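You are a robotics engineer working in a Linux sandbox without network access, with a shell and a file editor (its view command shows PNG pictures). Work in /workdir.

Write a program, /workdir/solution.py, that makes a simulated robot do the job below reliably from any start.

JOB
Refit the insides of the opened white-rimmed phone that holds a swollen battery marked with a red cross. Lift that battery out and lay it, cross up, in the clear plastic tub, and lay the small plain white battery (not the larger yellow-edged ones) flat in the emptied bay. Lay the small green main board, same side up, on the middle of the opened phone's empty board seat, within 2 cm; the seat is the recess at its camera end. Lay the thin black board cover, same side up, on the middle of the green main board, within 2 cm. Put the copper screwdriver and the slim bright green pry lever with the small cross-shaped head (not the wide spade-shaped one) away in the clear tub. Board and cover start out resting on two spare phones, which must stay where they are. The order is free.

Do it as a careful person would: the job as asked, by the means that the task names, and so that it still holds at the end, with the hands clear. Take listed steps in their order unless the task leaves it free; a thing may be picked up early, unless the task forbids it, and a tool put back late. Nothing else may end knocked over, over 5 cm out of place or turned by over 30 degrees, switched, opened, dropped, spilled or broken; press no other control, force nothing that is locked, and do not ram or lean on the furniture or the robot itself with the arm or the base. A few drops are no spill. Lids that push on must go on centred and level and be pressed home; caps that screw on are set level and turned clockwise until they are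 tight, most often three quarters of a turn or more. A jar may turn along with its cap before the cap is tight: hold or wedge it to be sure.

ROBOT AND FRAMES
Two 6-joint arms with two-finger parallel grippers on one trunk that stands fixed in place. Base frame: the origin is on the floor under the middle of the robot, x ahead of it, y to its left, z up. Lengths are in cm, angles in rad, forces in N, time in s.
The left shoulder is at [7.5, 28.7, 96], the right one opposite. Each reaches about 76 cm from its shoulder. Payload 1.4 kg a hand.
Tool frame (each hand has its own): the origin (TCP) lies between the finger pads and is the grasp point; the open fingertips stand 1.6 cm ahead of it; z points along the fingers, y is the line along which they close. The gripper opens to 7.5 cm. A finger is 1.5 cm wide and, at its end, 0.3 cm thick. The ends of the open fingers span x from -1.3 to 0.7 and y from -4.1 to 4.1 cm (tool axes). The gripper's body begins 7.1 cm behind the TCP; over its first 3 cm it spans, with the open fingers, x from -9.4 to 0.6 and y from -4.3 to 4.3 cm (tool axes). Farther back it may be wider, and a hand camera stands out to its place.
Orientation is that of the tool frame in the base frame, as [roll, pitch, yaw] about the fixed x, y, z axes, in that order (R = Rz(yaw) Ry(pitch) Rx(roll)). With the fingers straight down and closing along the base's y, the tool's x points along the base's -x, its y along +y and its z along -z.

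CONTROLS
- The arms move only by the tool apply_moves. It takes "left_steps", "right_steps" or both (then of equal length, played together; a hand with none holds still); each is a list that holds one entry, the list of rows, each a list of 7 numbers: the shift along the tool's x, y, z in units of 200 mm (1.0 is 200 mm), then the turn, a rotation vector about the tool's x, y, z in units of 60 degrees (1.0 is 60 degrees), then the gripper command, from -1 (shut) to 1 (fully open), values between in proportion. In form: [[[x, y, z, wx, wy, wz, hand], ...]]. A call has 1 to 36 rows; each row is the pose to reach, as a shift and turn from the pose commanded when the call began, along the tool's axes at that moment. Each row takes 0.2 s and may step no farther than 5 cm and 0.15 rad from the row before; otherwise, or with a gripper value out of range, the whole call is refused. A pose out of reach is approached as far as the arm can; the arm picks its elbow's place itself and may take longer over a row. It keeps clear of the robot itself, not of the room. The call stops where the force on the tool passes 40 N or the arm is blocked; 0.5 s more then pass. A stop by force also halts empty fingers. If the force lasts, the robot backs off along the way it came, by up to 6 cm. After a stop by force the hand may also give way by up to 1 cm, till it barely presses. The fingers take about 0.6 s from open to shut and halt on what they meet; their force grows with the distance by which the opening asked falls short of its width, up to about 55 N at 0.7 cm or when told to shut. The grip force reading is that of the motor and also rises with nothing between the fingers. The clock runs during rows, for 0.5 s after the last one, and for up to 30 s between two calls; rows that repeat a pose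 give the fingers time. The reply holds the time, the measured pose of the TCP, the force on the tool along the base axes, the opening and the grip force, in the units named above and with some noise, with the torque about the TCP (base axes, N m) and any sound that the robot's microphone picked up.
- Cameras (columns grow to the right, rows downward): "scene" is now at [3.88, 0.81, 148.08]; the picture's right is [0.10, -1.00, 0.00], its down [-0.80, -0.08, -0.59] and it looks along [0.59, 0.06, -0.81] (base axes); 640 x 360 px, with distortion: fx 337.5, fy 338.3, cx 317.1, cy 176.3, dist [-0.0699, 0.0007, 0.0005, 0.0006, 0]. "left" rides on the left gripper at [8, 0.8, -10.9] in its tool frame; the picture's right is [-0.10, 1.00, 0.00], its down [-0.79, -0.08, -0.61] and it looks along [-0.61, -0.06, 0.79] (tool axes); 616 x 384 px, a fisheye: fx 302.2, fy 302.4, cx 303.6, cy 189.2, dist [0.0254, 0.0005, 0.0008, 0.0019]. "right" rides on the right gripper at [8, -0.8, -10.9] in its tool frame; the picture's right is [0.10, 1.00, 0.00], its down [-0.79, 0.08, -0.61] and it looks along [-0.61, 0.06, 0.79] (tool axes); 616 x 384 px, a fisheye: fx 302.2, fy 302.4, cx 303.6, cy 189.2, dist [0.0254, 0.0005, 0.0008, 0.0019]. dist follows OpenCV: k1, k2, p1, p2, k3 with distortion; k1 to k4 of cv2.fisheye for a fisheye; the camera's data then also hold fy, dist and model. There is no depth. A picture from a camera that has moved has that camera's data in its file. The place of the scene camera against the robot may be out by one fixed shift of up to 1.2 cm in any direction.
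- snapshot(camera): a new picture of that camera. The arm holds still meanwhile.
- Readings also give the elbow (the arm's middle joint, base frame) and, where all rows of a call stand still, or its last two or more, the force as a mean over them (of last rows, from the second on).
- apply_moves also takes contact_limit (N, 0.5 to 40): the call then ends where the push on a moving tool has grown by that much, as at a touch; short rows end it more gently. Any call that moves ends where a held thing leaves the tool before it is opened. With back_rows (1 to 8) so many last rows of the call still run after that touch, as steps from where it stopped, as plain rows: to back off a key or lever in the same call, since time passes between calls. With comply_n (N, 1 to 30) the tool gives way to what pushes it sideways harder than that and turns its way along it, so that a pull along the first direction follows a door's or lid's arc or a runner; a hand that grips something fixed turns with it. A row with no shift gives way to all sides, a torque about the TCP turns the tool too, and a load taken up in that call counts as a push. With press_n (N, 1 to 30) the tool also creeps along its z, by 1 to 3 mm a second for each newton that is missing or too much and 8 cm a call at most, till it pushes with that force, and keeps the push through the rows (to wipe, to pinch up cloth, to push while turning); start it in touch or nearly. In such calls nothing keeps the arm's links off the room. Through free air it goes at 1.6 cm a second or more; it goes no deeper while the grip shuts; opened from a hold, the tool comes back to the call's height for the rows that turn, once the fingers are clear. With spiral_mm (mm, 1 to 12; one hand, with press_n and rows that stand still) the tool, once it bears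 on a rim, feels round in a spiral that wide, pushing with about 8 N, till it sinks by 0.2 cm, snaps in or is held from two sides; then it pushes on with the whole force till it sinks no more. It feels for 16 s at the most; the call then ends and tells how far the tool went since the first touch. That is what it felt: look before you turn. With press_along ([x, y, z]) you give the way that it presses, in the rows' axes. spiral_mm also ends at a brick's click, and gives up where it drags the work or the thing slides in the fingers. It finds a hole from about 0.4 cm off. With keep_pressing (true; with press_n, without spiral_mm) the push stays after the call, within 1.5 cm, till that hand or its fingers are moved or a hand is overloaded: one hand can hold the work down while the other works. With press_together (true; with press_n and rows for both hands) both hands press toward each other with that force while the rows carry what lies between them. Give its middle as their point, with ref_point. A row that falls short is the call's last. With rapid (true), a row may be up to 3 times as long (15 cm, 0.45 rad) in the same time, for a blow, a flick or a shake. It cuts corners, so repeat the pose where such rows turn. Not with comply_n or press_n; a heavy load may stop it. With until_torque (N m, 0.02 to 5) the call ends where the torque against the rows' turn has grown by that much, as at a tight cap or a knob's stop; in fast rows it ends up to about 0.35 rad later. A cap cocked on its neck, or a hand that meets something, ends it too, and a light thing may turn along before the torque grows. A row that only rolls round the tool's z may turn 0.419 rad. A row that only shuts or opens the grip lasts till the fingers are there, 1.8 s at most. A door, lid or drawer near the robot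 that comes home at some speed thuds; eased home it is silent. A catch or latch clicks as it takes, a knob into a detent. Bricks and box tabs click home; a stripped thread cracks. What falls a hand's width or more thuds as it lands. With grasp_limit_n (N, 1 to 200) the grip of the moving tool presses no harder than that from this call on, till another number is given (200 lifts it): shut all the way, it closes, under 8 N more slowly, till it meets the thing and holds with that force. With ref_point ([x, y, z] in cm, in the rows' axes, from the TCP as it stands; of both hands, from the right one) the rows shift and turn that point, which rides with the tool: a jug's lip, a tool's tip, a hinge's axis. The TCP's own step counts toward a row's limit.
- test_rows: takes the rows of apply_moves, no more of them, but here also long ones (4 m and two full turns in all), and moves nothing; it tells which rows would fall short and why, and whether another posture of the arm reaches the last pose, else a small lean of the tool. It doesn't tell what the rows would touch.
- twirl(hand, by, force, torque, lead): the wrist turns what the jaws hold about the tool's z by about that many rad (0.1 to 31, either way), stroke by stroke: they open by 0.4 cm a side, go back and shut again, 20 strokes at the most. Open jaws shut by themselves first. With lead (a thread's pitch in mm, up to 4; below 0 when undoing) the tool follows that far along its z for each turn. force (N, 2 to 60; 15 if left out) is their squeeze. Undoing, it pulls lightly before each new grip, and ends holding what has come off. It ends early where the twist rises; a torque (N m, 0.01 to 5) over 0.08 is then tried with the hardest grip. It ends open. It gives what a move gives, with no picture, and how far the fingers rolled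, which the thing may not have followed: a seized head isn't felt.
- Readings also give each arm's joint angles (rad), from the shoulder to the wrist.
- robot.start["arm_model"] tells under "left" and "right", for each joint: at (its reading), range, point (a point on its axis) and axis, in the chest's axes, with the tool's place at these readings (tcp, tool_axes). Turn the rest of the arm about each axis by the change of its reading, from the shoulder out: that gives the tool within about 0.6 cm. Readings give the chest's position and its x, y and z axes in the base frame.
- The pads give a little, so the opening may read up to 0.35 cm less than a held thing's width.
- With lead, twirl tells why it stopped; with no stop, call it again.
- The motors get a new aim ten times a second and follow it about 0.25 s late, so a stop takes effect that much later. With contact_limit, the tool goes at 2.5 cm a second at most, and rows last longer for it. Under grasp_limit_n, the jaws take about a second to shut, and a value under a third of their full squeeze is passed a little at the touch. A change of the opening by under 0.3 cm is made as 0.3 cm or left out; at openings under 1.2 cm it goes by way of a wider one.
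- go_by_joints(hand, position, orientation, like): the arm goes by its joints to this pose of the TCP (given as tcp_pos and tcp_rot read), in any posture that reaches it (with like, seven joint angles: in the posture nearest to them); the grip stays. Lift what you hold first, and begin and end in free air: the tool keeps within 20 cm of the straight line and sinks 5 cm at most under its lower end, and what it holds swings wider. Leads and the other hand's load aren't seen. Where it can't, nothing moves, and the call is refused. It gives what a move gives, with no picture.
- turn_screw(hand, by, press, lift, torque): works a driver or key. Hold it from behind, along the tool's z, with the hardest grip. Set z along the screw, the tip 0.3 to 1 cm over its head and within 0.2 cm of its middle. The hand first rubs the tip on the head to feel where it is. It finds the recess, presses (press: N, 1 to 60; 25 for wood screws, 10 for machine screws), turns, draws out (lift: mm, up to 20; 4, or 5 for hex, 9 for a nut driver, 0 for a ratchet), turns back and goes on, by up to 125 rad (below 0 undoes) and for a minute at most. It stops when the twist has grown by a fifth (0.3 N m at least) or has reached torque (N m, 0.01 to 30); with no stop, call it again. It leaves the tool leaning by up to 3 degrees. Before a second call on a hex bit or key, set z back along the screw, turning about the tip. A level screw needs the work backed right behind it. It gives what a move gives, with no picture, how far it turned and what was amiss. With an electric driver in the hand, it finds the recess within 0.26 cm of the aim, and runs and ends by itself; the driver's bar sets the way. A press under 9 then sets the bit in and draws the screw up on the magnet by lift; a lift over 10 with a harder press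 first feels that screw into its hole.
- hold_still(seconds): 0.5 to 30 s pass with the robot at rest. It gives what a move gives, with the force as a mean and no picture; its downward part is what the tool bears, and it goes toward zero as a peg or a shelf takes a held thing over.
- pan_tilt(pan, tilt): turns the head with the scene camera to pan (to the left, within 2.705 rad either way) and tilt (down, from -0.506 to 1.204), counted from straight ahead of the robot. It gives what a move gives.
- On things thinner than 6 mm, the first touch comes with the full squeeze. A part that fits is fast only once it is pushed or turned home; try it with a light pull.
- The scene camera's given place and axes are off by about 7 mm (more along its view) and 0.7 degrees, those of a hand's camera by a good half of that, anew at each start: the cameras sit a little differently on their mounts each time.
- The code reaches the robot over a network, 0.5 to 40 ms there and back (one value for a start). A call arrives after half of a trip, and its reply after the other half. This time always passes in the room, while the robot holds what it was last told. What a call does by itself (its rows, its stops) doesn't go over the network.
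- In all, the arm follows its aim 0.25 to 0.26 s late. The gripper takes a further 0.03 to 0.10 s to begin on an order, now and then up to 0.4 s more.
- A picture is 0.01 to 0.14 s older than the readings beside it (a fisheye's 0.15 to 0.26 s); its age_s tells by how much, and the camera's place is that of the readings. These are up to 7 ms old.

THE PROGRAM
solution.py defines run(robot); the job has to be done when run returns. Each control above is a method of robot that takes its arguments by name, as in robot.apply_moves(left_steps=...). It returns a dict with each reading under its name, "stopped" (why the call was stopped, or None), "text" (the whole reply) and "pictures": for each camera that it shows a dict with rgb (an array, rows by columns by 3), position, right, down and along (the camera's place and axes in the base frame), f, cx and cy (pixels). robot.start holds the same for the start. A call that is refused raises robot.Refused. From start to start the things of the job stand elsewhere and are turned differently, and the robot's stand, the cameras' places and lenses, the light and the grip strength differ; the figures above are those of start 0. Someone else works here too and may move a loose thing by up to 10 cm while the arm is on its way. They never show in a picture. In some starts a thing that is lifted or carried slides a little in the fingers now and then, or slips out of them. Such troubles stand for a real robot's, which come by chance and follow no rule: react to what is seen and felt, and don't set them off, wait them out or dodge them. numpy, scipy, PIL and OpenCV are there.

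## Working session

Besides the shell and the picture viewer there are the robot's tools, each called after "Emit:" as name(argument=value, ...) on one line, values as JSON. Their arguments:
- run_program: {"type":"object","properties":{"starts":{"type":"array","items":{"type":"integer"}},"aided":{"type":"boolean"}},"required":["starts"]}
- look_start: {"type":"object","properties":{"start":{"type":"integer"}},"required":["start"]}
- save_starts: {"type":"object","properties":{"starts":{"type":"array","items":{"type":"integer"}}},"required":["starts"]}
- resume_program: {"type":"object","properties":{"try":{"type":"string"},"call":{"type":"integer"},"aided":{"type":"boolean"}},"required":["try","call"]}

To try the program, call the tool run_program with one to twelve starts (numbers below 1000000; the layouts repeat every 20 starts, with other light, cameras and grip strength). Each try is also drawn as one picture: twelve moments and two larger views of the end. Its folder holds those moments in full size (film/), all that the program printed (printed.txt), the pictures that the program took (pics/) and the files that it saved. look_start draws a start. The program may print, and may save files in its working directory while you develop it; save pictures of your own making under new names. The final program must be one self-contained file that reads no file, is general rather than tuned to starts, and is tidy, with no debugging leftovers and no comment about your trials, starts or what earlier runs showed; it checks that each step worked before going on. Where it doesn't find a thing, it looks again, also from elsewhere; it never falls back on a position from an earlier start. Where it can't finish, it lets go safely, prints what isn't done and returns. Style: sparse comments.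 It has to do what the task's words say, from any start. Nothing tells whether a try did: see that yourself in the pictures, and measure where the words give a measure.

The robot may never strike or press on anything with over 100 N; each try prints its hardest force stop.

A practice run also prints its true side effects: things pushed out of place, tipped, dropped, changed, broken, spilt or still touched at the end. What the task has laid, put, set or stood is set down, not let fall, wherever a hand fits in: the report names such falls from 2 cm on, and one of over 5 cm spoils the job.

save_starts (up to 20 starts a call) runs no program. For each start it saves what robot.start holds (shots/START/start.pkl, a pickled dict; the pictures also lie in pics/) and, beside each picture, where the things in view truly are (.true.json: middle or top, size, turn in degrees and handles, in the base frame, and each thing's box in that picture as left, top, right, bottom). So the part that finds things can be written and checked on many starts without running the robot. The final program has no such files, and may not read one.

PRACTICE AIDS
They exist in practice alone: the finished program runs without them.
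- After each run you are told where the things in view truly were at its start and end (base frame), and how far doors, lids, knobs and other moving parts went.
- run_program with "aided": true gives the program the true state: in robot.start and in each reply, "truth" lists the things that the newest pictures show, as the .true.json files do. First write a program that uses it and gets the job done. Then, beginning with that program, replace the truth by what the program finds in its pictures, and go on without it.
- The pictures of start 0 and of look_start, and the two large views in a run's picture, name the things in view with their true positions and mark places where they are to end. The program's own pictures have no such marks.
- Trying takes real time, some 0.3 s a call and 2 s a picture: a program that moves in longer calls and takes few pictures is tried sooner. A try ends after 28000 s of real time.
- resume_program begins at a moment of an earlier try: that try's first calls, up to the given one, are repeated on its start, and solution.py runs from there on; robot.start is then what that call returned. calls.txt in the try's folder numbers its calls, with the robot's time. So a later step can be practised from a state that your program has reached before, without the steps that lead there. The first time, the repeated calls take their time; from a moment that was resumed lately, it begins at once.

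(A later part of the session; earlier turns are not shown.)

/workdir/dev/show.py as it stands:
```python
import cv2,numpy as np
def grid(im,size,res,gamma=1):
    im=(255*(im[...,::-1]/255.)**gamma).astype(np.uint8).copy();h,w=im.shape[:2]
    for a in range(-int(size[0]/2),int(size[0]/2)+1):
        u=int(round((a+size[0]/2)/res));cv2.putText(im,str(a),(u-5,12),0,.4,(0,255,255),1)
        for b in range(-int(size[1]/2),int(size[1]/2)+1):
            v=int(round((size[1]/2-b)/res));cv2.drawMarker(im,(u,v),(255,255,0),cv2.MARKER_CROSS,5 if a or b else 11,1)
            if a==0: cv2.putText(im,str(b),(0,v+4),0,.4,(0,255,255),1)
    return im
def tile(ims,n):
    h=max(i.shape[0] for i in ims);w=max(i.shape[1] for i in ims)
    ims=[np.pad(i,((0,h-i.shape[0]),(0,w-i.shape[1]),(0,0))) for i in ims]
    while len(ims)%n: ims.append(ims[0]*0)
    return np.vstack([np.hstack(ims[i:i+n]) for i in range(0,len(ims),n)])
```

```bash
cd /workdir/dev; cat src/60_job.py; cat wrap.py build.sh; cat lib.py | head -70
```

```text
# ---------------------------------------------------------------- the job

ENDS, SIDES = (0.0, np.pi), (np.pi / 2, -np.pi / 2)
# turns: of the hand against the thing; along: where it is pinched; spare: extra opening; force: of the grip.
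Grip = namedtuple("Grip", "turns along spare force")
GRIPS = {
    "swollen battery": Grip(ENDS, 0.0, 0.9, 10),
    "screwdriver": Grip(ENDS, -0.5, 1.8, 15),
    "pry lever": Grip(ENDS, 0.3, 1.8, 12),
    "white battery": Grip(ENDS, 0.0, 1.3, 12),
    "main board": Grip(ENDS + SIDES, 0.0, 0.9, 8),
    "board cover": Grip(ENDS, 0.0, 0.6, 8),
}
LEANS = np.radians([0, 6, 12, 18, 24, 29, 34, 38, 42, 46, -7, -14, -21])
# A pose at which a thing may end, in the frame of another thing or of the table (None).
Goal = namedtuple("Goal", "cost anchor pose")
Plan = namedtuple("Plan", "cost arm grasp width goal")
# Tolerances of a hand's pose, in the order of miss().
FINE_PICK = np.array([0.3, 0.1, 0.3, 0.007, 0.02, 0.025])
FINE_PLACE = np.array([0.08, 0.12, 0.3, 0.012, 0.02, 0.012])
ROUGH = np.array([0.3, 0.3, 0.4, 0.02, 0.03, 0.04])


def pinch(point, turn, lean):
    """The hand's pose that has the lowest part of its fingertips at this point."""
    hand = pointing((0, 0, 0), turn, lean)
    corners = hand([TIP, TIP * (-1, 1, 1)])
    share = np.clip(0.5 + 4 * lean, 0, 1)
    return hand.shifted(point - np.r_[(share * corners[0] + (1 - share) * corners[1])[:2], corners[:, 2].min()])


def depth_inside(points, pose, size, radius=0.7):
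    """How far points lie inside the rounded outline of a thing, seen from above."""
    beyond = abs(pose.inverse()(points)[..., :2]) - size[:2] / 2 + radius
    return radius - norm(np.maximum(beyond, 0)) - np.minimum(beyond.max(-1), 0)


class Job:
    def __init__(self, robot):
        self.robot, self.bench = robot, Bench(robot)
        self.finished = set()

    @property
    def poses(self):
        return self.bench.poses

    def resolve(self, goal):
        return self.poses[goal.anchor] @ goal.pose if goal.anchor else goal.pose

    def goals(self, name):
        if name == "white battery":
            return [Goal(0, "phone", BAY)]
        if name == "main board":
            return [Goal(0.3 * (turn in ENDS), "phone", SEAT @ lying(0.05, 0, 0, turn)) for turn in SIDES + ENDS]
        if name == "board cover":
            return [Goal(0, "phone", SEAT @ lying(0.05, 0, 0.2, turn)) for turn in ENDS]
        if name == "swollen battery":
            return [Goal(abs(y), "tub", lying(0, y, 1.7, turn)) for y in (0, -1.2, 1.2) for turn in ENDS + SIDES]
        stowed = [self.poses["tub"].inverse()(self.poses[other].p)[1] for other in ("screwdriver", "pry lever")
                  if other != name and other in self.finished]
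        return [Goal(cost + sum(abs(y - taken) < 1 for taken in stowed), "tub", lying(0, y, 1.7, turn))
                for cost, y in ((0, -3.6), (0, 3.6), (2, -2), (2, 2)) for turn in ENDS]

    def in_place(self, name):
        pose = self.poses[name]
        if name == "white battery":
            off = (self.poses["phone"] @ BAY).inverse() @ pose
            trace("   off", off.p, np.degrees(off.yaw), np.degrees(off.tilt))
            return abs(off.p[0]) < 0.22 and abs(off.p[1]) < 0.36 and abs(off.yaw) < 0.06
        if name in ("main board", "board cover"):
            below = self.poses["main board"] if name == "board cover" else self.poses["phone"] @ SEAT
            trace("   off", pose.p - below.p)
            return norm((pose.p - below.p)[:2]) < 0.8
        tub = SHAPES["tub"]
        return depth_inside(SHAPES[name].solid(pose), self.poses["tub"], tub.size).min() > 0.3

    # ---- planning

    def footing_cost(self, name, hand, width):
        """Whether a finger would have to climb the edge of a spare phone as it closes."""
        cost = 0.0
        for spare in self.bench.spares:
            for sign in (-1, 1):
                shut, wide = (depth_inside(hand([(x, sign * gap / 2, 1.6) for x in (0, 0.6)]), spare,
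                                           SHAPES["spare phone"].size).max()
                              for gap in (width, width + GRIPS[name].spare))
                cost += 2 * ramp(shut, -0.4, -0.1) * ramp(wide, 0.45, 0.1)
        return cost

    def workable(self, arm, hand, gap, room=0.13):
        x, y, z = (hand.inverse() @ self.poses["tub"])(SHAPES["tub"].points).T
        back = 1.6 - z
        touching = (back > -0.5) & (x < 1.1) & (x > -1.2 - 0.9 * back) & (abs(y) < gap / 2 + 0.6 + 0.3 * back)
        touching |= norm(np.c_[x, y, z] - arm.mount.p) < 4
        return not touching.any() and arm.reaches(hand, room)

    def plan(self, name, pose, goals, limit=np.inf):
        """The cheapest way to take a thing from this pose to one of the goals, or None."""
        grip, size, options = GRIPS[name], SHAPES[name].size, []
        for turn, lean, shift in product(grip.turns, LEANS, (0, -1, 1) if name == "main board" else (0,)):
            width = {"pry lever": 0.7}.get(name, size[int(turn in ENDS)])
            grasp = pinch((grip.along + shift * np.cos(turn), shift * np.sin(turn), 0), turn, lean)
            cost = (8 if lean > 0 else 20) * lean ** 2 + 0.3 * abs(shift) + self.footing_cost(name, pose @ grasp, width)
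            for arm in self.bench.arms:
                far = 0.01 * norm(pose.p - arm.chain.points[0]) + 0.1 * arm.parked
                options += [Plan(cost + far + goal.cost, arm, grasp, width, goal) for goal in goals]
        can_pick = {}
        for plan in sorted(options, key=lambda plan: plan.cost):
            if plan.cost > limit:
                break
            if (plan.arm, plan.grasp) not in can_pick:
                can_pick[plan.arm, plan.grasp] = self.workable(plan.arm, pose @ plan.grasp, plan.width + grip.spare)
            if can_pick[plan.arm, plan.grasp]:
                if self.workable(plan.arm, self.resolve(plan.goal) @ plan.grasp, plan.width):
                    return plan
        return None

    def free_places(self, name):
        """Places on the table near the phone with room for a thing and the fingers."""
        others = [(pose, SHAPES[other].size) for other, pose in self.poses.items() if other != name]
        others += [(pose, SHAPES["spare phone"].size) for pose in self.bench.spares]
        middle = self.bench.cloth.middle
        places = plane_grid(middle[:2] - (7, 32), middle[:2] + (12, 32), 1.0, TABLE).reshape(-1, 3)
        room = np.min([-depth_inside(places, *other) for other in others], axis=0)
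        places, kept = places[room > 5.6], []
        for place in places[np.argsort(norm(places - self.poses["phone"].p))]:
            if all(norm(place - other) > 9 for other in kept):
                kept.append(place)
        return kept[:4]

    def route(self, name):
        """A direct plan, or else one that first lays the thing where it can be gripped anew."""
        pose, goals = self.poses[name], self.goals(name)
        best = self.plan(name, pose, goals)
        for place in self.free_places(name) if best is None or best.cost > 5 else ():
            for turn in np.arange(8) * np.pi / 4:
                stop = lying(*place, self.poses["phone"].yaw + turn)
                limit = min(best.cost - 3.5, 4.5) if best else 4.5
                onward = self.plan(name, stop, goals, limit)
                first = onward and self.plan(name, pose, [Goal(onward.cost + 3, None, stop)], best.cost if best else 12)
                best = first or best
            if best and not best.goal.anchor:
                break
        if best is None:
            raise Failed(f"no hand can take the {name} to its place")
        trace("  plan", name, best.arm.side, best.cost, "lean", np.degrees(np.arcsin(-best.grasp.R[2, 0])), "width", best.width, best.goal.anchor, best.goal.pose.p, best.goal.pose.yaw)
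        return best

    # ---- handling

    @staticmethod
    def touch_down(arm, goal, aim, within, hover, beyond):
        """Brings the hand down on the goal, which aim() finds anew in a fresh picture."""
        for _ in range(4):
            for _ in range(4):
                arm.settle(goal.shifted(UP * hover), within)
                goal = aim()
                trace("   hover", miss(arm.pose, goal.shifted(UP * hover)) * DEG)
                if (abs(miss(arm.pose, goal.shifted(UP * hover))) < 2 * within).all():
                    break
            arm.lower(goal, beyond)
            goal = aim()
            trace("   touch", miss(arm.pose, goal) * DEG, "tip", arm.pose(TIP))
            if (abs(miss(arm.pose, goal)) < 1.6 * within)[[0, 1, 5]].all():
                return
            arm.rise(hover)
        arm.lower(goal, beyond)

    def pick(self, name):
        """Lifts a thing and gives the plan for it."""
        bench, grip = self.bench, GRIPS[name]
        plan = self.route(name)
        for _ in range(4):
            arm, expected = plan.arm, self.poses[name]
            arm.opening = FULL_GAP
            bench.travel(arm, (expected @ plan.grasp).shifted(UP * 5))
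            pose = bench.spot(bench.look(arm), name, turn=np.pi)
            if norm(pose.p - expected.p) < 2 and abs(wrap(pose.yaw - expected.yaw)) < 0.15:
                if self.workable(arm, pose @ plan.grasp, plan.width + grip.spare, 0.06):
                    break
            plan = self.route(name)
        else:
            raise Failed(f"the {name} does not stay in sight")

        def aim():
            found = bench.spot(bench.look(arm), name, trust=0.7)
            if norm(found.p - pose.p) > 2:
                raise Failed(f"the {name} has moved")
            return found @ plan.grasp

        arm.opening = min(plan.width + grip.spare, FULL_GAP)
        within = FINE_PICK if grip.spare < 1.5 else ROUGH
        self.touch_down(arm, pose @ plan.grasp, aim, within, SHAPES[name].size[2] + 0.7, 0.6)
        arm.grip(grip.force)
        trace("   gripped", arm.gap)
        if abs(arm.gap - plan.width) > 0.6:
            raise Failed(f"the fingers missed the {name}")
        arm.load = arm.pose.inverse() @ self.poses[name]
        arm.rise(0.6, pace=0.15)
        arm.rise(1.2, pace=1.0)
        trace("   lifted", arm.gap)
        if abs(arm.gap - plan.width) > 0.45:
            raise Failed(f"the {name} did not come up")
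        return plan

    def look_loaded(self, arm, name):
        """Takes a picture, notes how the thing sits in the fingers and gives the rest of the view."""
        shape = SHAPES[name]
        self.poses[name] = arm.pose @ arm.load
        view = self.bench.look(arm)
        tilt = 0.08 if shape.size[1] > 2 else 1e-3
        self.poses[name] = arm.pose @ arm.load
        found = self.bench.near(view, name, (1, 1, 0.15, tilt, 0.08, 0.1), 1.0)
        trace_sighting(self.bench, name, found, "held")
        if found.score > 0.7 * Bench.SURE[name]:
            self.poses[name], arm.load = found.pose, arm.pose.inverse() @ found.pose
        return view.without([shape.solid(self.poses[name], 0.1)], 1)

    def place(self, name, plan):
        arm, bench, anchor = plan.arm, self.bench, plan.goal.anchor

        def target():
            return self.resolve(plan.goal) @ arm.load.inverse()

        def aim():
            view = self.look_loaded(arm, name)
            if anchor:
                bench.spot(view, anchor, Sighting.FLAT, trust=0.7)
            return arm.eased(target())

        self.look_loaded(arm, name)
        goal = target()
        for _ in range(3):
            way = np.linspace(arm.pose(TIP), goal(TIP), 20)
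            near_tub = depth_inside(way, self.poses["tub"], SHAPES["tub"].size).max() > -norm(SHAPES[name].size) / 2 - 1
            height = TABLE + (5.0 if near_tub else 3.0)
            above = goal.shifted(UP * (height - goal(TIP)[2]))
            bench.travel(arm, above, height, pace=2.5)
            goal = aim()
            if norm(miss(arm.pose, goal)[:2]) < 1.5:
                break
        fine = name == "white battery" and anchor
        within = FINE_PLACE if fine else ROUGH if anchor != "phone" else 1.5 * FINE_PLACE
        self.touch_down(arm, goal, aim, within, 1.6 if anchor == "tub" else 1.0, 1.6 if anchor == "tub" else 0.5)
        arm.set_fingers(arm.gap + (0.5 if fine else 0.9))
        arm.load = None
        arm.rise(1.0, pace=0.5)
        arm.rise(3.5)
        arm.set_fingers(FULL_GAP, rows=2)
        view = bench.look(arm)
        bench.spot(view, name, trust=0.7)
        if anchor:
            bench.spot(view, anchor, Sighting.FLAT, trust=0.7)

    def let_go(self):
        """Sets down whatever a hand still holds and lifts the hands clear."""
        for arm in self.bench.arms:
            if arm.parked:
                continue
            with suppress(Failed, self.robot.Refused):
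                if arm.load and arm.gap > 0.3:
                    arm.lower(arm.pose, 8)
            with suppress(Failed, self.robot.Refused):
                arm.load = None
                arm.set_fingers(arm.gap + 0.8 * (arm.opening == 0))
                arm.rise(max(TABLE + 7 - arm.pose(TIP)[2], 0.5))
            if arm.adrift:
                arm.park()

    def transfer(self, name):
        lost = None
        for _ in range(7):
            try:
                if lost:
                    self.bench.find(lost)
                    lost = None
                if self.in_place(name):
                    self.finished.add(name)
                    return
                self.place(name, self.pick(name))
            except (Failed, self.robot.Refused) as trouble:
                print(f"{name}: {trouble}")
                trace("TROUBLE", name, trouble)
                self.let_go()
                if lost:
                    return
                lost = trouble.name if isinstance(trouble, Lost) else name

    def run(self):
        self.bench.survey()
        for name in GRIPS:
            trace("=====", name)
            self.transfer(name)
        self.bench.scene()


def run(robot):
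    job = Job(robot)
    try:
        job.run()
    except (Failed, robot.Refused) as trouble:
        print("Stopped:", trouble)
        job.let_go()
    left = [name for name in GRIPS if name not in job.finished]
    print("Not done: " + ", ".join(left) if left else "All six things are in place.")


# ================================================================ dev wrapper
import pickle, sys, time, traceback
np.set_printoptions(precision=2, suppress=True, linewidth=200)
DEG = np.array([1, 1, 1, 57.3, 57.3, 57.3])
NOTES = []
class Spy:
    def __init__(s, robot):
        s.robot = robot; s.start = robot.start; s.Refused = robot.Refused; s.log = [('start', {}, robot.start)]
    def __getattr__(s, name):
        def call(**kw):
            r = getattr(s.robot, name)(**kw); s.log.append((name, kw, r))
            extra = {k: v for k, v in r.items() if k not in s.start and 'mean' not in k and 'allow' not in k and k != 'taken'}
            if extra or r.get('stopped'): trace('!!', name, r.get('stopped'), extra)
            return r
        return call
def trace(*a):
    print('[%d]' % (len(SPY.log) - 1), *[round(float(x), 2) if isinstance(x, (float, np.floating)) else x for x in a], file=OUT)
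def pack(f): return None if f is None else (f.p, f.R)
def trace_view(bench, arm, view, guess):
    idx = next(i for i in range(len(SPY.log) - 1, 0, -1) if SPY.log[i][0] == 'snapshot' and np.array_equal(list(SPY.log[i][2]['pictures'].values())[0]['rgb'][:20], view.rgb[:20]))
    NOTES.append(('view', idx, arm.side, pack(view.pose), pack(arm.mount), view.gap, view.q, {k: pack(v) for k, v in bench.poses.items()}, pack(arm.load), pack(guess), pack(bench.cloth.view.pose), view.alike))
    trace('    view', idx, arm.side[0], view.alike, guess.step_to(view.pose) * DEG)
TRUE = {'phone': 'opened phone', 'tub': 'parts tub', 'white battery': 'spare battery'}
def trace_sighting(bench, name, s, tag):
    t = SPY.log[-1][2].get('truth') or []
    t = [x for x in (t if isinstance(t, list) else t['things']) if x['name'] == TRUE.get(name, name) and 'centre' in x]
    NOTES.append(('sight', len(SPY.log) - 1, name, pack(s.pose), s.score, tag))
    trace('    see', name, tag, 'score', s.score, 'seen', s.seen, s.pose.p, 'yaw', np.degrees(s.pose.yaw), 'tilt', np.degrees(s.pose.tilt), *(['true', t[0]['centre'], t[0].get('foot_top_z')] if t else []))
_run = run
def run(robot):
    global SPY, OUT
    SPY = Spy(robot); OUT = open('out.txt', 'w', buffering=1); t = time.process_time()
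    try: _run(SPY)
    finally:
        trace('cpu', time.process_time() - t); pickle.dump(SPY.log, open('log.pkl', 'wb')); pickle.dump(NOTES, open('notes.pkl', 'wb'))
cd /workdir/dev
if [ "$1" = final ]; then cat src/*.py | grep -v '^ *trace\(_[a-z]*\)\?(' > ../solution.py; else cat src/*.py $2 wrap.py > ../solution.py; fi
python -c "compile(open('/workdir/solution.py').read(),'s','exec')"; wc ../solution.py
import os
os.environ['OMP_NUM_THREADS']=os.environ['OPENBLAS_NUM_THREADS']='1'
import glob,pickle,sys,time,json
for _f in sorted(glob.glob('/workdir/dev/src/*.py')): exec(compile(open(_f).read(),_f,'exec'))
np.set_printoptions(precision=2,suppress=True,linewidth=200)
from show import grid as gridded, tile
def ortho(v,pose,size,res,z=0,g=1):
    a=np.arange(-size[0]/2,size[0]/2+1e-6,res);b=np.arange(-size[1]/2,size[1]/2+1e-6,res);A,B=np.meshgrid(a,-b)
    return gridded(np.clip(sample(v.rgb,v.project(pose(np.stack([A,B,A*0+z],-1))),cv2.INTER_CUBIC),0,255),size,res,g)
def layout(s):
    T={}
    for f in glob.glob(f'/workdir/shots/{s%20}/pics/*.true.json'):
        for t in json.load(open(f))['things']:
            if 'centre' in t and 'yaw' in t:T[t['name']]=t
    c=T['opened phone']['centre']
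    T['small phone']=dict(centre=[c[0]+9,c[1]+13,76.5],size=[5.9,11.6,1],yaw=0,foot_top_z=[76,77])
    return T
def true_solids(T):
    out=[]
    for n,t in T.items():
        s=t['size'][:2] if n!='screwdriver' else [1,13]
        out.append(lying(*t['centre'][:2],0,np.radians(t['yaw']))([(a*(s[0]/2+.7),b*(s[1]/2+.7),z) for a in(-1,1) for b in(-1,1) for z in(76,t['foot_top_z'][1])]))
    return out
NAMES={'phone':('opened phone',90,0),'tub':('parts tub',0,0),'swollen battery':('swollen battery',90,-.22),'white battery':('spare battery',90,-.22),'main board':('main board',0,0),'board cover':('board cover',90,0),'screwdriver':('screwdriver',90,-.4),'pry lever':('pry lever',-90,0),'spare phone':('small phone',90,0)}
def true_pose(T,n):
    k,dy,dx=NAMES[n];t=T[k];f=lying(*t['centre'][:2],{'screwdriver':76.2,'swollen battery':76.35}.get(n,t['foot_top_z'][0]),np.radians(t['yaw']+dy));return f@Frame((dx,0,0))
def overlay(s,size=None,res=.02,g=.8):
    sh=s.shape;size=size or tuple(np.ceil(sh.size[:2]+1.5));v=s.view;z=np.median(sh.points[:,2])
    im=ortho(v,s.pose,size,res,z,g)
    P,_=sh.edges(s.pose,v.pose,0);inv=s.pose.inverse();P=inv(P);c=inv(v.pose.p);P=c+(P-c)*((z-c[2])/(P[:,2]-c[2]))[:,None]
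    for p,m,w in zip(P,s.marks,s.shown): cv2.circle(im,(int(round((p[0]+size[0]/2)/res)),int(round((size[1]/2-p[1])/res))),2,(128,128,128) if not w else (0,255,0) if m>.5 else (255,0,255),-1)
    return im
def segments(sh):
    key=np.c_[sh.out[:,:2].round(2),sh.channel,sh.sign,(sh.points*sh.out).sum(1).round(2),sh.points[:,2]]
    return np.r_[0,np.cumsum(abs(np.diff(key,axis=0)).max(1)>1e-3)]
def regress(sights,minn=1):
    sh=sights[0].shape;seg=segments(sh);rows=[]
    for s in sights:
        v=s.view;px=norm(s.pose.p-v.pose.p)/v.focal[0]
        P,ac,off,st,shown=s.measure(px,3.5);out=sh.out@s.pose.R.T;u=v.project(P)
        a=((v.project(P+1e-3*out)-u)*ac).sum(1)*1e3;b=((v.project(P+1e-3*s.pose.R[:,2])-u)*ac).sum(1)*1e3
        wall=(((v.pose.p-P)*out).sum(1)>0)&(sh.foot!=sh.points[:,2])
        rows.append(np.c_[seg,a,b*~wall,b*wall,off,st*shown])
    R=np.vstack(rows);o=[]
    for k in range(seg.max()+1):
        r=R[R[:,0]==k];x=np.zeros(3);m=seg==k
        if m.sum()<minn:continue
        for _ in range(8):
            w=r[:,5]/(1+(r[:,4]-r[:,1:4]@x)**2)/m.sum();x=np.linalg.solve((r[:,1:4].T*w)@r[:,1:4]+np.diag([1,8,8]),(r[:,1:4].T*w)@r[:,4])
        o.append('c%d%+d(%.2f %.2f %.2f)n(%.1f %.1f): d%+.2f z%+.2f f%+.2f s%.1f'%(sh.channel[m][0],sh.sign[m][0],*sh.points[m].mean(0),*sh.out[m][0,:2],*x,r[:,5].mean()))
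    for i in range(0,len(o),3):print('  '+' | '.join(o[i:i+3]))
```

```bash
cd /workdir; awk -F'[][]' '$2>=181 && $2<=275' runs/008_start28/out.txt | grep -v ' view ' | cut -c1-170
```

```text
[181]     see white battery held score 0.64 seen 0.82 [41.82 -8.77 78.89] yaw 134.28 tilt 0.65 true [40.7, -9.9, 79.0] [78.7, 79.3]
[183]     see white battery held score 0.61 seen 0.82 [41.63 -8.71 76.85] yaw 133.98 tilt 0.64 true [40.6, -9.9, 76.9] [76.6, 77.2]
[183]    hover [ 0.17  0.17  0.15  0.64 -0.02  0.28]
[184]     lower [ 0.04  0.14 -0.27  0.22 -0.43 -0.15] 0
[185]     lower [ 0.16  0.08 -0.11  0.12 -0.13 -0.18] 0
[186]     lower [-0.06  0.12 -0.1   0.12 -0.13  0.11] 1
[187]     lower [ 0.11  0.09 -0.07  0.23 -0.13 -0.1 ] 2
[188]     see white battery held score 0.64 seen 0.82 [41.71 -8.68 76.1 ] yaw 134.23 tilt 0.6 true [40.7, -9.9, 76.2] [76.0, 76.5]
[188]    touch [ 0.14  0.08 -0.1   0.36 -0.48  0.04] tip [41.77 -8.74 76.2 ]
[193]     see white battery 1.5 score 0.8 seen 1.0 [41.71 -8.75 75.98] yaw 134.41 tilt 0.6 true [40.6, -9.9, 76.2] [76.0, 76.4]
[193]    off [ -3.13 -10.    -0.37] 135.14 0.6
[193]   plan white battery right 0.44 lean -0.0 width 5.8 phone [-1.9  -0.1   0.35] 0.0
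[196]     see white battery 1.5 score 0.75 seen 1.0 [41.55 -8.7  75.94] yaw 134.58 tilt 0.0 true [40.6, -9.9, 76.2] [76.0, 76.4]
[198]     see white battery 1.5 score 0.7 seen 1.0 [41.7  -8.75 76.21] yaw 135.0 tilt 0.0 true [40.6, -9.9, 76.2] [76.0, 76.4]
[198]    hover [-0.09 -0.24  0.59 -0.27  0.05  0.34]
[202]     see white battery 1.5 score 0.65 seen 1.0 [41.6  -8.68 75.95] yaw 134.39 tilt 0.0 true [40.6, -9.9, 76.2] [76.0, 76.4]
[202]    hover [ 0.02  0.1  -0.18 -0.54 -0.16 -0.43]
[203]     lower [-0.01 -0.02 -1.03 -0.25  0.06  0.09] 0
[204]     lower [-0.01 -0.08 -0.75 -0.02  0.06  0.09] 0
[205]     lower [-0.    0.14 -0.49  0.38 -0.17 -0.21] 0
[206]     lower [ 0.06  0.04 -0.34 -0.02 -0.05 -0.03] 0
[207]     lower [-0.01  0.09 -0.36  0.09 -0.05  0.08] 1
[208]     lower [ 0.04  0.06 -0.34  0.09 -0.05  0.2 ] 2
[209]     see white battery 1.5 score 0.67 seen 1.0 [41.62 -8.7  76.04] yaw 134.16 tilt 0.0 true [40.6, -9.9, 76.2] [76.0, 76.4]
[209]    touch [ 0.03  0.11 -0.25 -0.1  -0.04 -0.09] tip [42.13 -9.08 76.29]
[211]    gripped 5.76
[213]    lifted 5.76
[214]     see white battery held score 0.69 seen 0.8 [41.56 -8.74 77.58] yaw 134.73 tilt 1.73 true [40.6, -9.9, 77.7] [77.5, 77.9]
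[216]     see white battery held score 0.77 seen 0.81 [45.24  1.1  80.63] yaw -0.46 tilt 1.02 true [44.4, -0.2, 80.9] [80.5, 81.3]
[216]     see phone 1.5 score 0.54 seen 0.51 [46.98  1.36 76.  ] yaw -0.26 tilt 0.0 true [46.0, 0.1, 76.4] [76.0, 76.7]
[219]     see white battery held score 0.71 seen 0.81 [45.06  1.21 77.18] yaw -0.38 tilt 0.33 true [44.3, 0.0, 77.5] [77.1, 77.8]
[219]     see phone 1.5 score 0.68 seen 0.61 [46.96  1.37 76.  ] yaw -0.34 tilt 0.0 true [46.0, 0.1, 76.4] [76.0, 76.7]
[219]    hover [0.01 0.07 0.17 0.33 0.03 0.04]
[220]     lower [ 0.04  0.06 -0.31  0.09 -0.14 -0.01] 0
[221]     lower [ 0.16  0.04  0.08  0.09 -0.25 -0.01] 0
[222]     lower [ 0.1   0.1   0.09  0.08 -0.37 -0.07] 1
[223]     lower [ 0.21 -0.07  0.12  0.21 -0.25 -0.18] 2
[224]     see white battery held score 0.75 seen 0.79 [44.98  1.26 76.29] yaw -0.87 tilt 2.08 true [44.1, -0.1, 76.6] [76.3, 76.8]
[224]     see phone 1.5 score 0.68 seen 0.54 [46.9   1.38 76.  ] yaw -0.49 tilt 0.0 true [45.9, 0.1, 76.4] [76.0, 76.7]
[224]    touch [ 0.01  0.03  0.03  0.53 -2.01  0.38] tip [44.38  1.28 76.44]
[229]     see white battery 1.5 score 0.31 seen 0.9 [46.99  2.61 76.51] yaw -0.82 tilt 0.0 true [44.4, 0.0, 80.8] [80.5, 81.1]
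[229]     see white battery 11 score 0.34 seen 0.89 [46.75  2.82 76.23] yaw 89.05 tilt 0.0 true [44.4, 0.0, 80.8] [80.5, 81.1]
[229] TROUBLE white battery the white battery is not where it was
[233]     see white battery 1.5 score 0.31 seen 0.93 [46.39  0.08 75.75] yaw 90.3 tilt 0.0 true [43.6, -0.4, 82.2] [81.9, 82.6]
[233]     see white battery 11 score 0.34 seen 0.93 [46.4   0.08 75.73] yaw 90.22 tilt 0.0 true [43.6, -0.4, 82.2] [81.9, 82.6]
[233]     see white battery 1.5 score 0.34 seen 0.93 [46.    0.29 76.88] yaw 90.16 tilt 0.0 true [43.6, -0.4, 82.2] [81.9, 82.6]
[233]     see white battery 11 score 0.34 seen 0.93 [46.01  0.28 76.86] yaw 90.25 tilt 0.0 true [43.6, -0.4, 82.2] [81.9, 82.6]
[238]     see white battery 1.5 score 0.34 seen 0.94 [ 55.51 -16.18  75.98] yaw 179.6 tilt 0.0 true [53.0, -16.3, 83.2] [82.8, 83.5]
[238]     see white battery 11 score 0.35 seen 0.93 [ 56.14 -13.    76.25] yaw -90.95 tilt 0.0 true [53.0, -16.3, 83.2] [82.8, 83.5]
[238]     see white battery 1.5 score 0.33 seen 0.93 [ 55.9  -13.22  76.82] yaw -91.03 tilt 0.0 true [53.0, -16.3, 83.2] [82.8, 83.5]
[238]     see white battery 11 score 0.36 seen 0.91 [ 55.95 -11.16  76.76] yaw 89.76 tilt 0.0 true [53.0, -16.3, 83.2] [82.8, 83.5]
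[240]     see white battery 1.5 score 0.17 seen 1.0 [ 64.29 -43.67  76.01] yaw 175.99 tilt 0.0 true [61.1, -43.0, 82.5] [80.9, 84.1]
[240]     see white battery 11 score 0.32 seen 0.94 [ 65.88 -38.75  75.65] yaw -82.68 tilt 0.0 true [61.1, -43.0, 82.5] [80.9, 84.1]
[240]     see white battery 1.5 score 0.29 seen 0.95 [ 64.37 -40.51  77.14] yaw -174.88 tilt 0.0 true [61.1, -43.0, 82.5] [80.9, 84.1]
[240]     see white battery 11 score 0.32 seen 0.95 [ 64.32 -39.08  77.06] yaw -172.47 tilt 0.0 true [61.1, -43.0, 82.5] [80.9, 84.1]
[242]     see white battery 1.5 score 0.21 seen 1.0 [46.71  2.7  76.03] yaw 142.05 tilt 0.0 true [43.9, -0.2, 81.8] [81.5, 82.1]
[242]     see white battery 11 score 0.34 seen 0.89 [45.15  4.52 75.74] yaw 51.49 tilt 0.0 true [43.9, -0.2, 81.8] [81.5, 82.1]
[242]     see white battery 1.5 score 0.22 seen 0.96 [46.79  2.17 76.97] yaw -37.98 tilt 0.0 true [43.9, -0.2, 81.8] [81.5, 82.1]
[242]     see white battery 11 score 0.33 seen 0.91 [48.2   1.57 76.82] yaw 51.55 tilt 0.0 true [43.9, -0.2, 81.8] [81.5, 82.1]
[244]     see white battery 1.5 score 0.33 seen 0.93 [ 41.57 -38.73  76.01] yaw -179.87 tilt 0.0 true [39.1, -38.7, 83.0] [82.7, 83.3]
[244]     see white battery 11 score 0.34 seen 0.91 [ 41.94 -34.65  75.61] yaw 90.01 tilt 0.0 true [39.1, -38.7, 83.0] [82.7, 83.3]
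[244]     see white battery 1.5 score 0.33 seen 0.93 [ 41.48 -38.25  76.93] yaw 90.17 tilt 0.0 true [39.1, -38.7, 83.0] [82.7, 83.3]
[244]     see white battery 11 score 0.35 seen 0.91 [ 41.43 -34.38  77.03] yaw 90.05 tilt 0.0 true [39.1, -38.7, 83.0] [82.7, 83.3]
[246]     see white battery 1.5 score 0.31 seen 0.93 [ 41.74 -22.64  75.88] yaw -179.74 tilt 0.0 true [39.1, -22.8, 83.0] [82.7, 83.3]
[246]     see white battery 11 score 0.37 seen 0.78 [ 42.24 -17.65  76.  ] yaw 0.48 tilt 0.0 true [39.1, -22.8, 83.0] [82.7, 83.3]
[246]     see white battery 1.5 score 0.33 seen 0.93 [ 41.57 -22.14  76.99] yaw 90.24 tilt 0.0 true [39.1, -22.8, 83.0] [82.7, 83.3]
[246]     see white battery 11 score 0.39 seen 0.8 [ 42.06 -17.88  76.52] yaw 0.32 tilt 0.0 true [39.1, -22.8, 83.0] [82.7, 83.3]
[248]     see white battery 1.5 score 0.29 seen 0.93 [41.81 -7.01 75.95] yaw 179.89 tilt 0.0 true [39.0, -6.9, 83.0] [82.7, 83.3]
[248]     see white battery 11 score 0.35 seen 0.93 [42.08 -3.83 75.85] yaw -90.27 tilt 0.0 true [39.0, -6.9, 83.0] [82.7, 83.3]
[248]     see white battery 1.5 score 0.33 seen 0.93 [41.62 -4.27 77.12] yaw -90.42 tilt 0.0 true [39.0, -6.9, 83.0] [82.7, 83.3]
[248]     see white battery 11 score 0.36 seen 0.91 [41.68 -3.76 76.96] yaw 89.42 tilt 0.0 true [39.0, -6.9, 83.0] [82.7, 83.3]
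[252]     see white battery 1.5 score 0.06 seen 1.0 [41.7  11.31 75.73] yaw -143.96 tilt 0.0 true [22.5, -43.7, 98.2] [97.8, 98.6]
[252]     see white battery 11 score 0.18 seen 0.94 [42.67 12.68 75.77] yaw -0.66 tilt 0.0 true [22.5, -43.7, 98.2] [97.8, 98.6]
[252]     see white battery 1.5 score 0.16 seen 1.0 [41.73 11.48 76.68] yaw 179.34 tilt 0.0 true [22.5, -43.7, 98.2] [97.8, 98.6]
[252]     see white battery 11 score 0.21 seen 0.92 [42.42 12.73 76.43] yaw -0.9 tilt 0.0 true [22.5, -43.7, 98.2] [97.8, 98.6]
[254]     see white battery 1.5 score 0.0 seen 1.0 [41.26 24.7  75.94] yaw -105.39 tilt 0.0 true [22.5, -43.7, 98.2] [97.8, 98.6]
[254]     see white battery 11 score 0.14 seen 0.35 [29.   15.71 76.04] yaw -90.97 tilt 0.0 true [22.5, -43.7, 98.2] [97.8, 98.6]
[254]     see white battery 1.5 score 0.0 seen 1.0 [41.51 24.81 76.98] yaw -103.43 tilt 0.0 true [22.5, -43.7, 98.2] [97.8, 98.6]
[254]     see white battery 11 score 0.09 seen 0.55 [50.99 30.89 76.69] yaw 123.75 tilt 0.0 true [22.5, -43.7, 98.2] [97.8, 98.6]
[258]     see white battery 1.5 score 0.22 seen 0.96 [ 57.46 -39.27  75.72] yaw 88.94 tilt 0.0 true [55.2, -38.4, 83.0] [82.5, 83.6]
[258]     see white battery 11 score 0.39 seen 0.92 [ 58.61 -34.37  75.93] yaw 90.4 tilt 0.0 true [55.2, -38.4, 83.0] [82.5, 83.6]
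[258]     see white battery 1.5 score 0.33 seen 0.91 [ 57.87 -39.36  76.85] yaw 179.27 tilt 0.0 true [55.2, -38.4, 83.0] [82.5, 83.6]
[258]     see white battery 11 score 0.39 seen 0.92 [ 58.51 -34.46  76.13] yaw 90.37 tilt 0.0 true [55.2, -38.4, 83.0] [82.5, 83.6]
[260]     see white battery 1.5 score 0.11 seen 0.98 [ 57.19 -21.88  76.57] yaw 158.35 tilt 0.0 true [55.1, -22.6, 83.0] [82.6, 83.4]
[260]     see white battery 11 score 0.41 seen 1.0 [ 53.19 -13.96  76.13] yaw -89.39 tilt 0.0 true [55.1, -22.6, 83.0] [82.6, 83.4]
[260]     see white battery 1.5 score 0.33 seen 0.93 [ 57.64 -22.48  77.21] yaw 178.89 tilt 0.0 true [55.1, -22.6, 83.0] [82.6, 83.4]
[260]     see white battery 11 score 0.43 seen 1.0 [ 53.42 -14.07  76.79] yaw 0.68 tilt 0.0 true [55.1, -22.6, 83.0] [82.6, 83.4]
[262]     see white battery 1.5 score 0.19 seen 0.97 [57.36 -6.24 76.16] yaw 178.35 tilt 0.0 true [54.7, -6.7, 82.9] [81.8, 83.9]
[262]     see white battery 11 score 0.67 seen 1.0 [ 53.74 -15.41  76.4 ] yaw 90.92 tilt 0.0 true [54.7, -6.7, 82.9] [81.8, 83.9]
[262]    off [  8.88 -16.64   0.05] 91.41 0.0
[262]   plan white battery right 0.61 lean 6.0 width 5.8 phone [-1.9  -0.1   0.35] 0.0
[264]     see white battery 1.5 score 0.3 seen 0.91 [ 54.9  -13.46  76.31] yaw -89.93 tilt 0.0 true [52.5, -16.0, 80.8] [80.3, 81.3]
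[264]     see white battery 11 score 0.34 seen 0.84 [ 55.03 -13.13  76.23] yaw 0.39 tilt 0.0 true [52.5, -16.0, 80.8] [80.3, 81.3]
[264] TROUBLE white battery the white battery is not where it was
[268]     see white battery 1.5 score 0.2 seen 0.95 [ 55.3  -16.37  76.01] yaw 179.21 tilt 0.0 true [52.9, -16.6, 83.0] [82.8, 83.3]
[268]     see white battery 11 score 0.37 seen 0.92 [ 56.07 -12.74  75.89] yaw 89.86 tilt 0.0 true [52.9, -16.6, 83.0] [82.8, 83.3]
[268]     see white battery 1.5 score 0.33 seen 0.93 [ 55.68 -13.54  76.86] yaw -90.09 tilt 0.0 true [52.9, -16.6, 83.0] [82.8, 83.3]
[268]     see white battery 11 score 0.35 seen 0.82 [ 56.09 -11.63  76.71] yaw -0.29 tilt 0.0 true [52.9, -16.6, 83.0] [82.8, 83.3]
[273]     see white battery 1.5 score 0.12 seen 1.0 [ 55.47 -14.97  76.39] yaw 149.99 tilt 0.0 true [53.5, -16.4, 83.0] [82.6, 83.4]
[273]     see white battery 11 score 0.38 seen 0.93 [ 56.96 -10.77  75.89] yaw 90.13 tilt 0.0 true [53.5, -16.4, 83.0] [82.6, 83.4]
[273]     see white battery 1.5 score 0.12 seen 1.0 [ 55.76 -15.76  76.74] yaw -169.93 tilt 0.0 true [53.5, -16.4, 83.0] [82.6, 83.4]
[273]     see white battery 11 score 0.35 seen 0.82 [ 56.93 -11.27  76.7 ] yaw 0.5 tilt 0.0 true [53.5, -16.4, 83.0] [82.6, 83.4]
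[275]     see white battery 1.5 score 0.1 seen 1.0 [ 64.72 -41.02  76.  ] yaw -74.48 tilt 0.0 true [62.3, -43.0, 83.0] [81.5, 84.6]
[275]     see white battery 11 score 0.36 seen 0.85 [ 67.52 -38.44  75.96] yaw 6.89 tilt 0.0 true [62.3, -43.0, 83.0] [81.5, 84.6]
[275]     see white battery 1.5 score 0.19 seen 1.0 [ 64.82 -43.63  76.81] yaw 175.52 tilt 0.0 true [62.3, -43.0, 83.0] [81.5, 84.6]
[275]     see white battery 11 score 0.32 seen 0.94 [ 66.49 -38.7   76.71] yaw 96.88 tilt 0.0 true [62.3, -43.0, 83.0] [81.5, 84.6]
```

```bash
cd /workdir/dev; cat show.py ed.py; cat > pics.py <<'E'
import sys,pickle,numpy as np,cv2
from show import tile
run=sys.argv[1];L=pickle.load(open(f'/workdir/runs/{run}/log.pkl','rb'))
ims=[]
for a in sys.argv[2:]:
    i=int(a)
    im=np.array(list(L[i][2]['pictures'].values())[0]['rgb'],np.uint8).copy()
    cv2.putText(im,a,(5,20),0,.7,(255,255,0),2);ims.append(im)
tile(ims,min(3,len(ims)) if len(ims)!=4 else 2,'/tmp/a.png')
E
python - <<'E'
import pickle
L=pickle.load(open('/workdir/runs/008_start28/log.pkl','rb'))
for i in list(range(26,38))+list(range(222,231)):
    n,k,r=L[i];print(i,n,r.get('clock'),r.get('right_finger_gap'),r.get('right_grasp_force'),r.get('right_contact_force'), (k['right_steps'][0][-1][-1]+1)*3.75 if 'right_steps' in k else '')
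print(L[225][2]['text'])
E
```

```text
import cv2,numpy as np
def grid(im,size,res,gamma=1):
    im=(255*(im[...,::-1]/255.)**gamma).astype(np.uint8).copy();h,w=im.shape[:2]
    for a in range(-int(size[0]/2),int(size[0]/2)+1):
        u=int(round((a+size[0]/2)/res));cv2.putText(im,str(a),(u-5,12),0,.4,(0,255,255),1)
        for b in range(-int(size[1]/2),int(size[1]/2)+1):
            v=int(round((size[1]/2-b)/res));cv2.drawMarker(im,(u,v),(255,255,0),cv2.MARKER_CROSS,5 if a or b else 11,1)
            if a==0: cv2.putText(im,str(b),(0,v+4),0,.4,(0,255,255),1)
    return im
def tile(ims,n):
    h=max(i.shape[0] for i in ims);w=max(i.shape[1] for i in ims)
    ims=[np.pad(i,((0,h-i.shape[0]),(0,w-i.shape[1]),(0,0))) for i in ims]
    while len(ims)%n: ims.append(ims[0]*0)
    return np.vstack([np.hstack(ims[i:i+n]) for i in range(0,len(ims),n)])
class Ed:
    def __init__(s,p):
        import glob;s.p=glob.glob('/workdir/dev/src/'+p+'*')[0];s.s=open(s.p).read()
    def __call__(s,a,b):
        assert s.s.count(a)==1,(a,s.s.count(a));s.s=s.s.replace(a,b);open(s.p,'w').write(s.s)
    def between(s,a,b,new):
        assert s.s.count(a)==1,(a,s.s.count(a));i=s.s.index(a);j=s.s.index(b,i+len(a)) if b else len(s.s);s.s=s.s[:i]+new+s.s[j:];open(s.p,'w').write(s.s)
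26 snapshot None None None None 
27 apply_moves 45.4 6.64 0.1 [-5.9, -4.7, -0.7] 6.7
28 apply_moves 46.2 6.64 0.1 [-8.3, -5.8, 0.3] 6.7
29 apply_moves 46.9 6.64 0.1 [3.7, 2.0, -0.9] 6.7
30 apply_moves 47.6 6.64 0.1 [7.8, 5.3, 1.4] 6.7
31 apply_moves 48.4 6.64 0.0 [7.3, 5.3, 3.8] 6.7
32 apply_moves 49.1 6.64 0.1 [8.9, 7.5, 3.1] 6.7
33 snapshot None None None None 
34 apply_moves 51.3 5.72 14.2 [4.9, 2.9, 3.9] 0.0
35 apply_moves 52.4 5.72 13.9 [4.3, 3.0, 3.8] 0.0
36 apply_moves 54.4 5.72 13.2 [-3.2, -1.3, -1.2] 0.0
37 apply_moves 55.3 5.72 13.6 [1.4, 0.6, -2.1] 0.0
222 apply_moves 274.2 5.76 10.6 [-8.2, -4.7, 1.8] 0.0
223 apply_moves 275.0 5.76 10.9 [-4.1, -3.3, 5.2] 0.0
224 snapshot None None None None 
225 apply_moves 281.1 5.8 0.2 [-3.8, -2.3, 2.9] 6.26
226 apply_moves 282.3 5.8 0.0 [-1.4, -1.4, -1.9] 6.26
227 apply_moves 283.4 5.8 0.0 [-2.0, -1.6, -2.5] 6.26
228 apply_moves 289.2 5.82 0.0 [-2.5, -2.1, -1.7] 7.5
229 snapshot None None None None 
230 apply_moves 290.8 5.82 0.1 [-2.4, -2.4, -1.9] 5.82
clock: 281.1
left_tcp_pos: [22.01, 44.05, 100.0]
left_tcp_rot: [3.138, -0.002, -2.843]
left_contact_force: [-0.5, -0.4, -0.5]
left_mean force: [0.18, 0.15, -0.05]
left_moment: [-0.01, 0.01, 0.03]
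left_finger_gap: 7.5
left_grasp_force: 0.1
left_joint angles: [-0.646, -0.066, 0.0, 1.812, 1.398, 1.574, -0.349]
left_elbow: [6.19, 30.09, 122.29]
right_tcp_pos: [43.87, 0.62, 78.07]
right_tcp_rot: [3.142, 0.026, 3.111]
right_contact_force: [-3.8, -2.3, 2.9]
right_mean force: [-4.43, -3.52, 3.18]
right_moment: [0.0, -0.03, 0.06]
right_finger_gap: 5.8
right_grasp_force: 0.2
right_joint angles: [0.63, 1.197, 0.0, 0.749, 1.173, 1.587, 0.661]
right_elbow: [27.5, -14.3, 105.6]
right joints allow a turn about the tool's z of: [1.396, -2.793]
chest position: [0.01, -0.0, 95.99]
chest axes: [[1.0, 0.0, 0.0001], [0.0, 1.0, 0.0], [-0.0001, 0.0, 1.0]]
head pan, tilt: [-0.099, 1.052]
```

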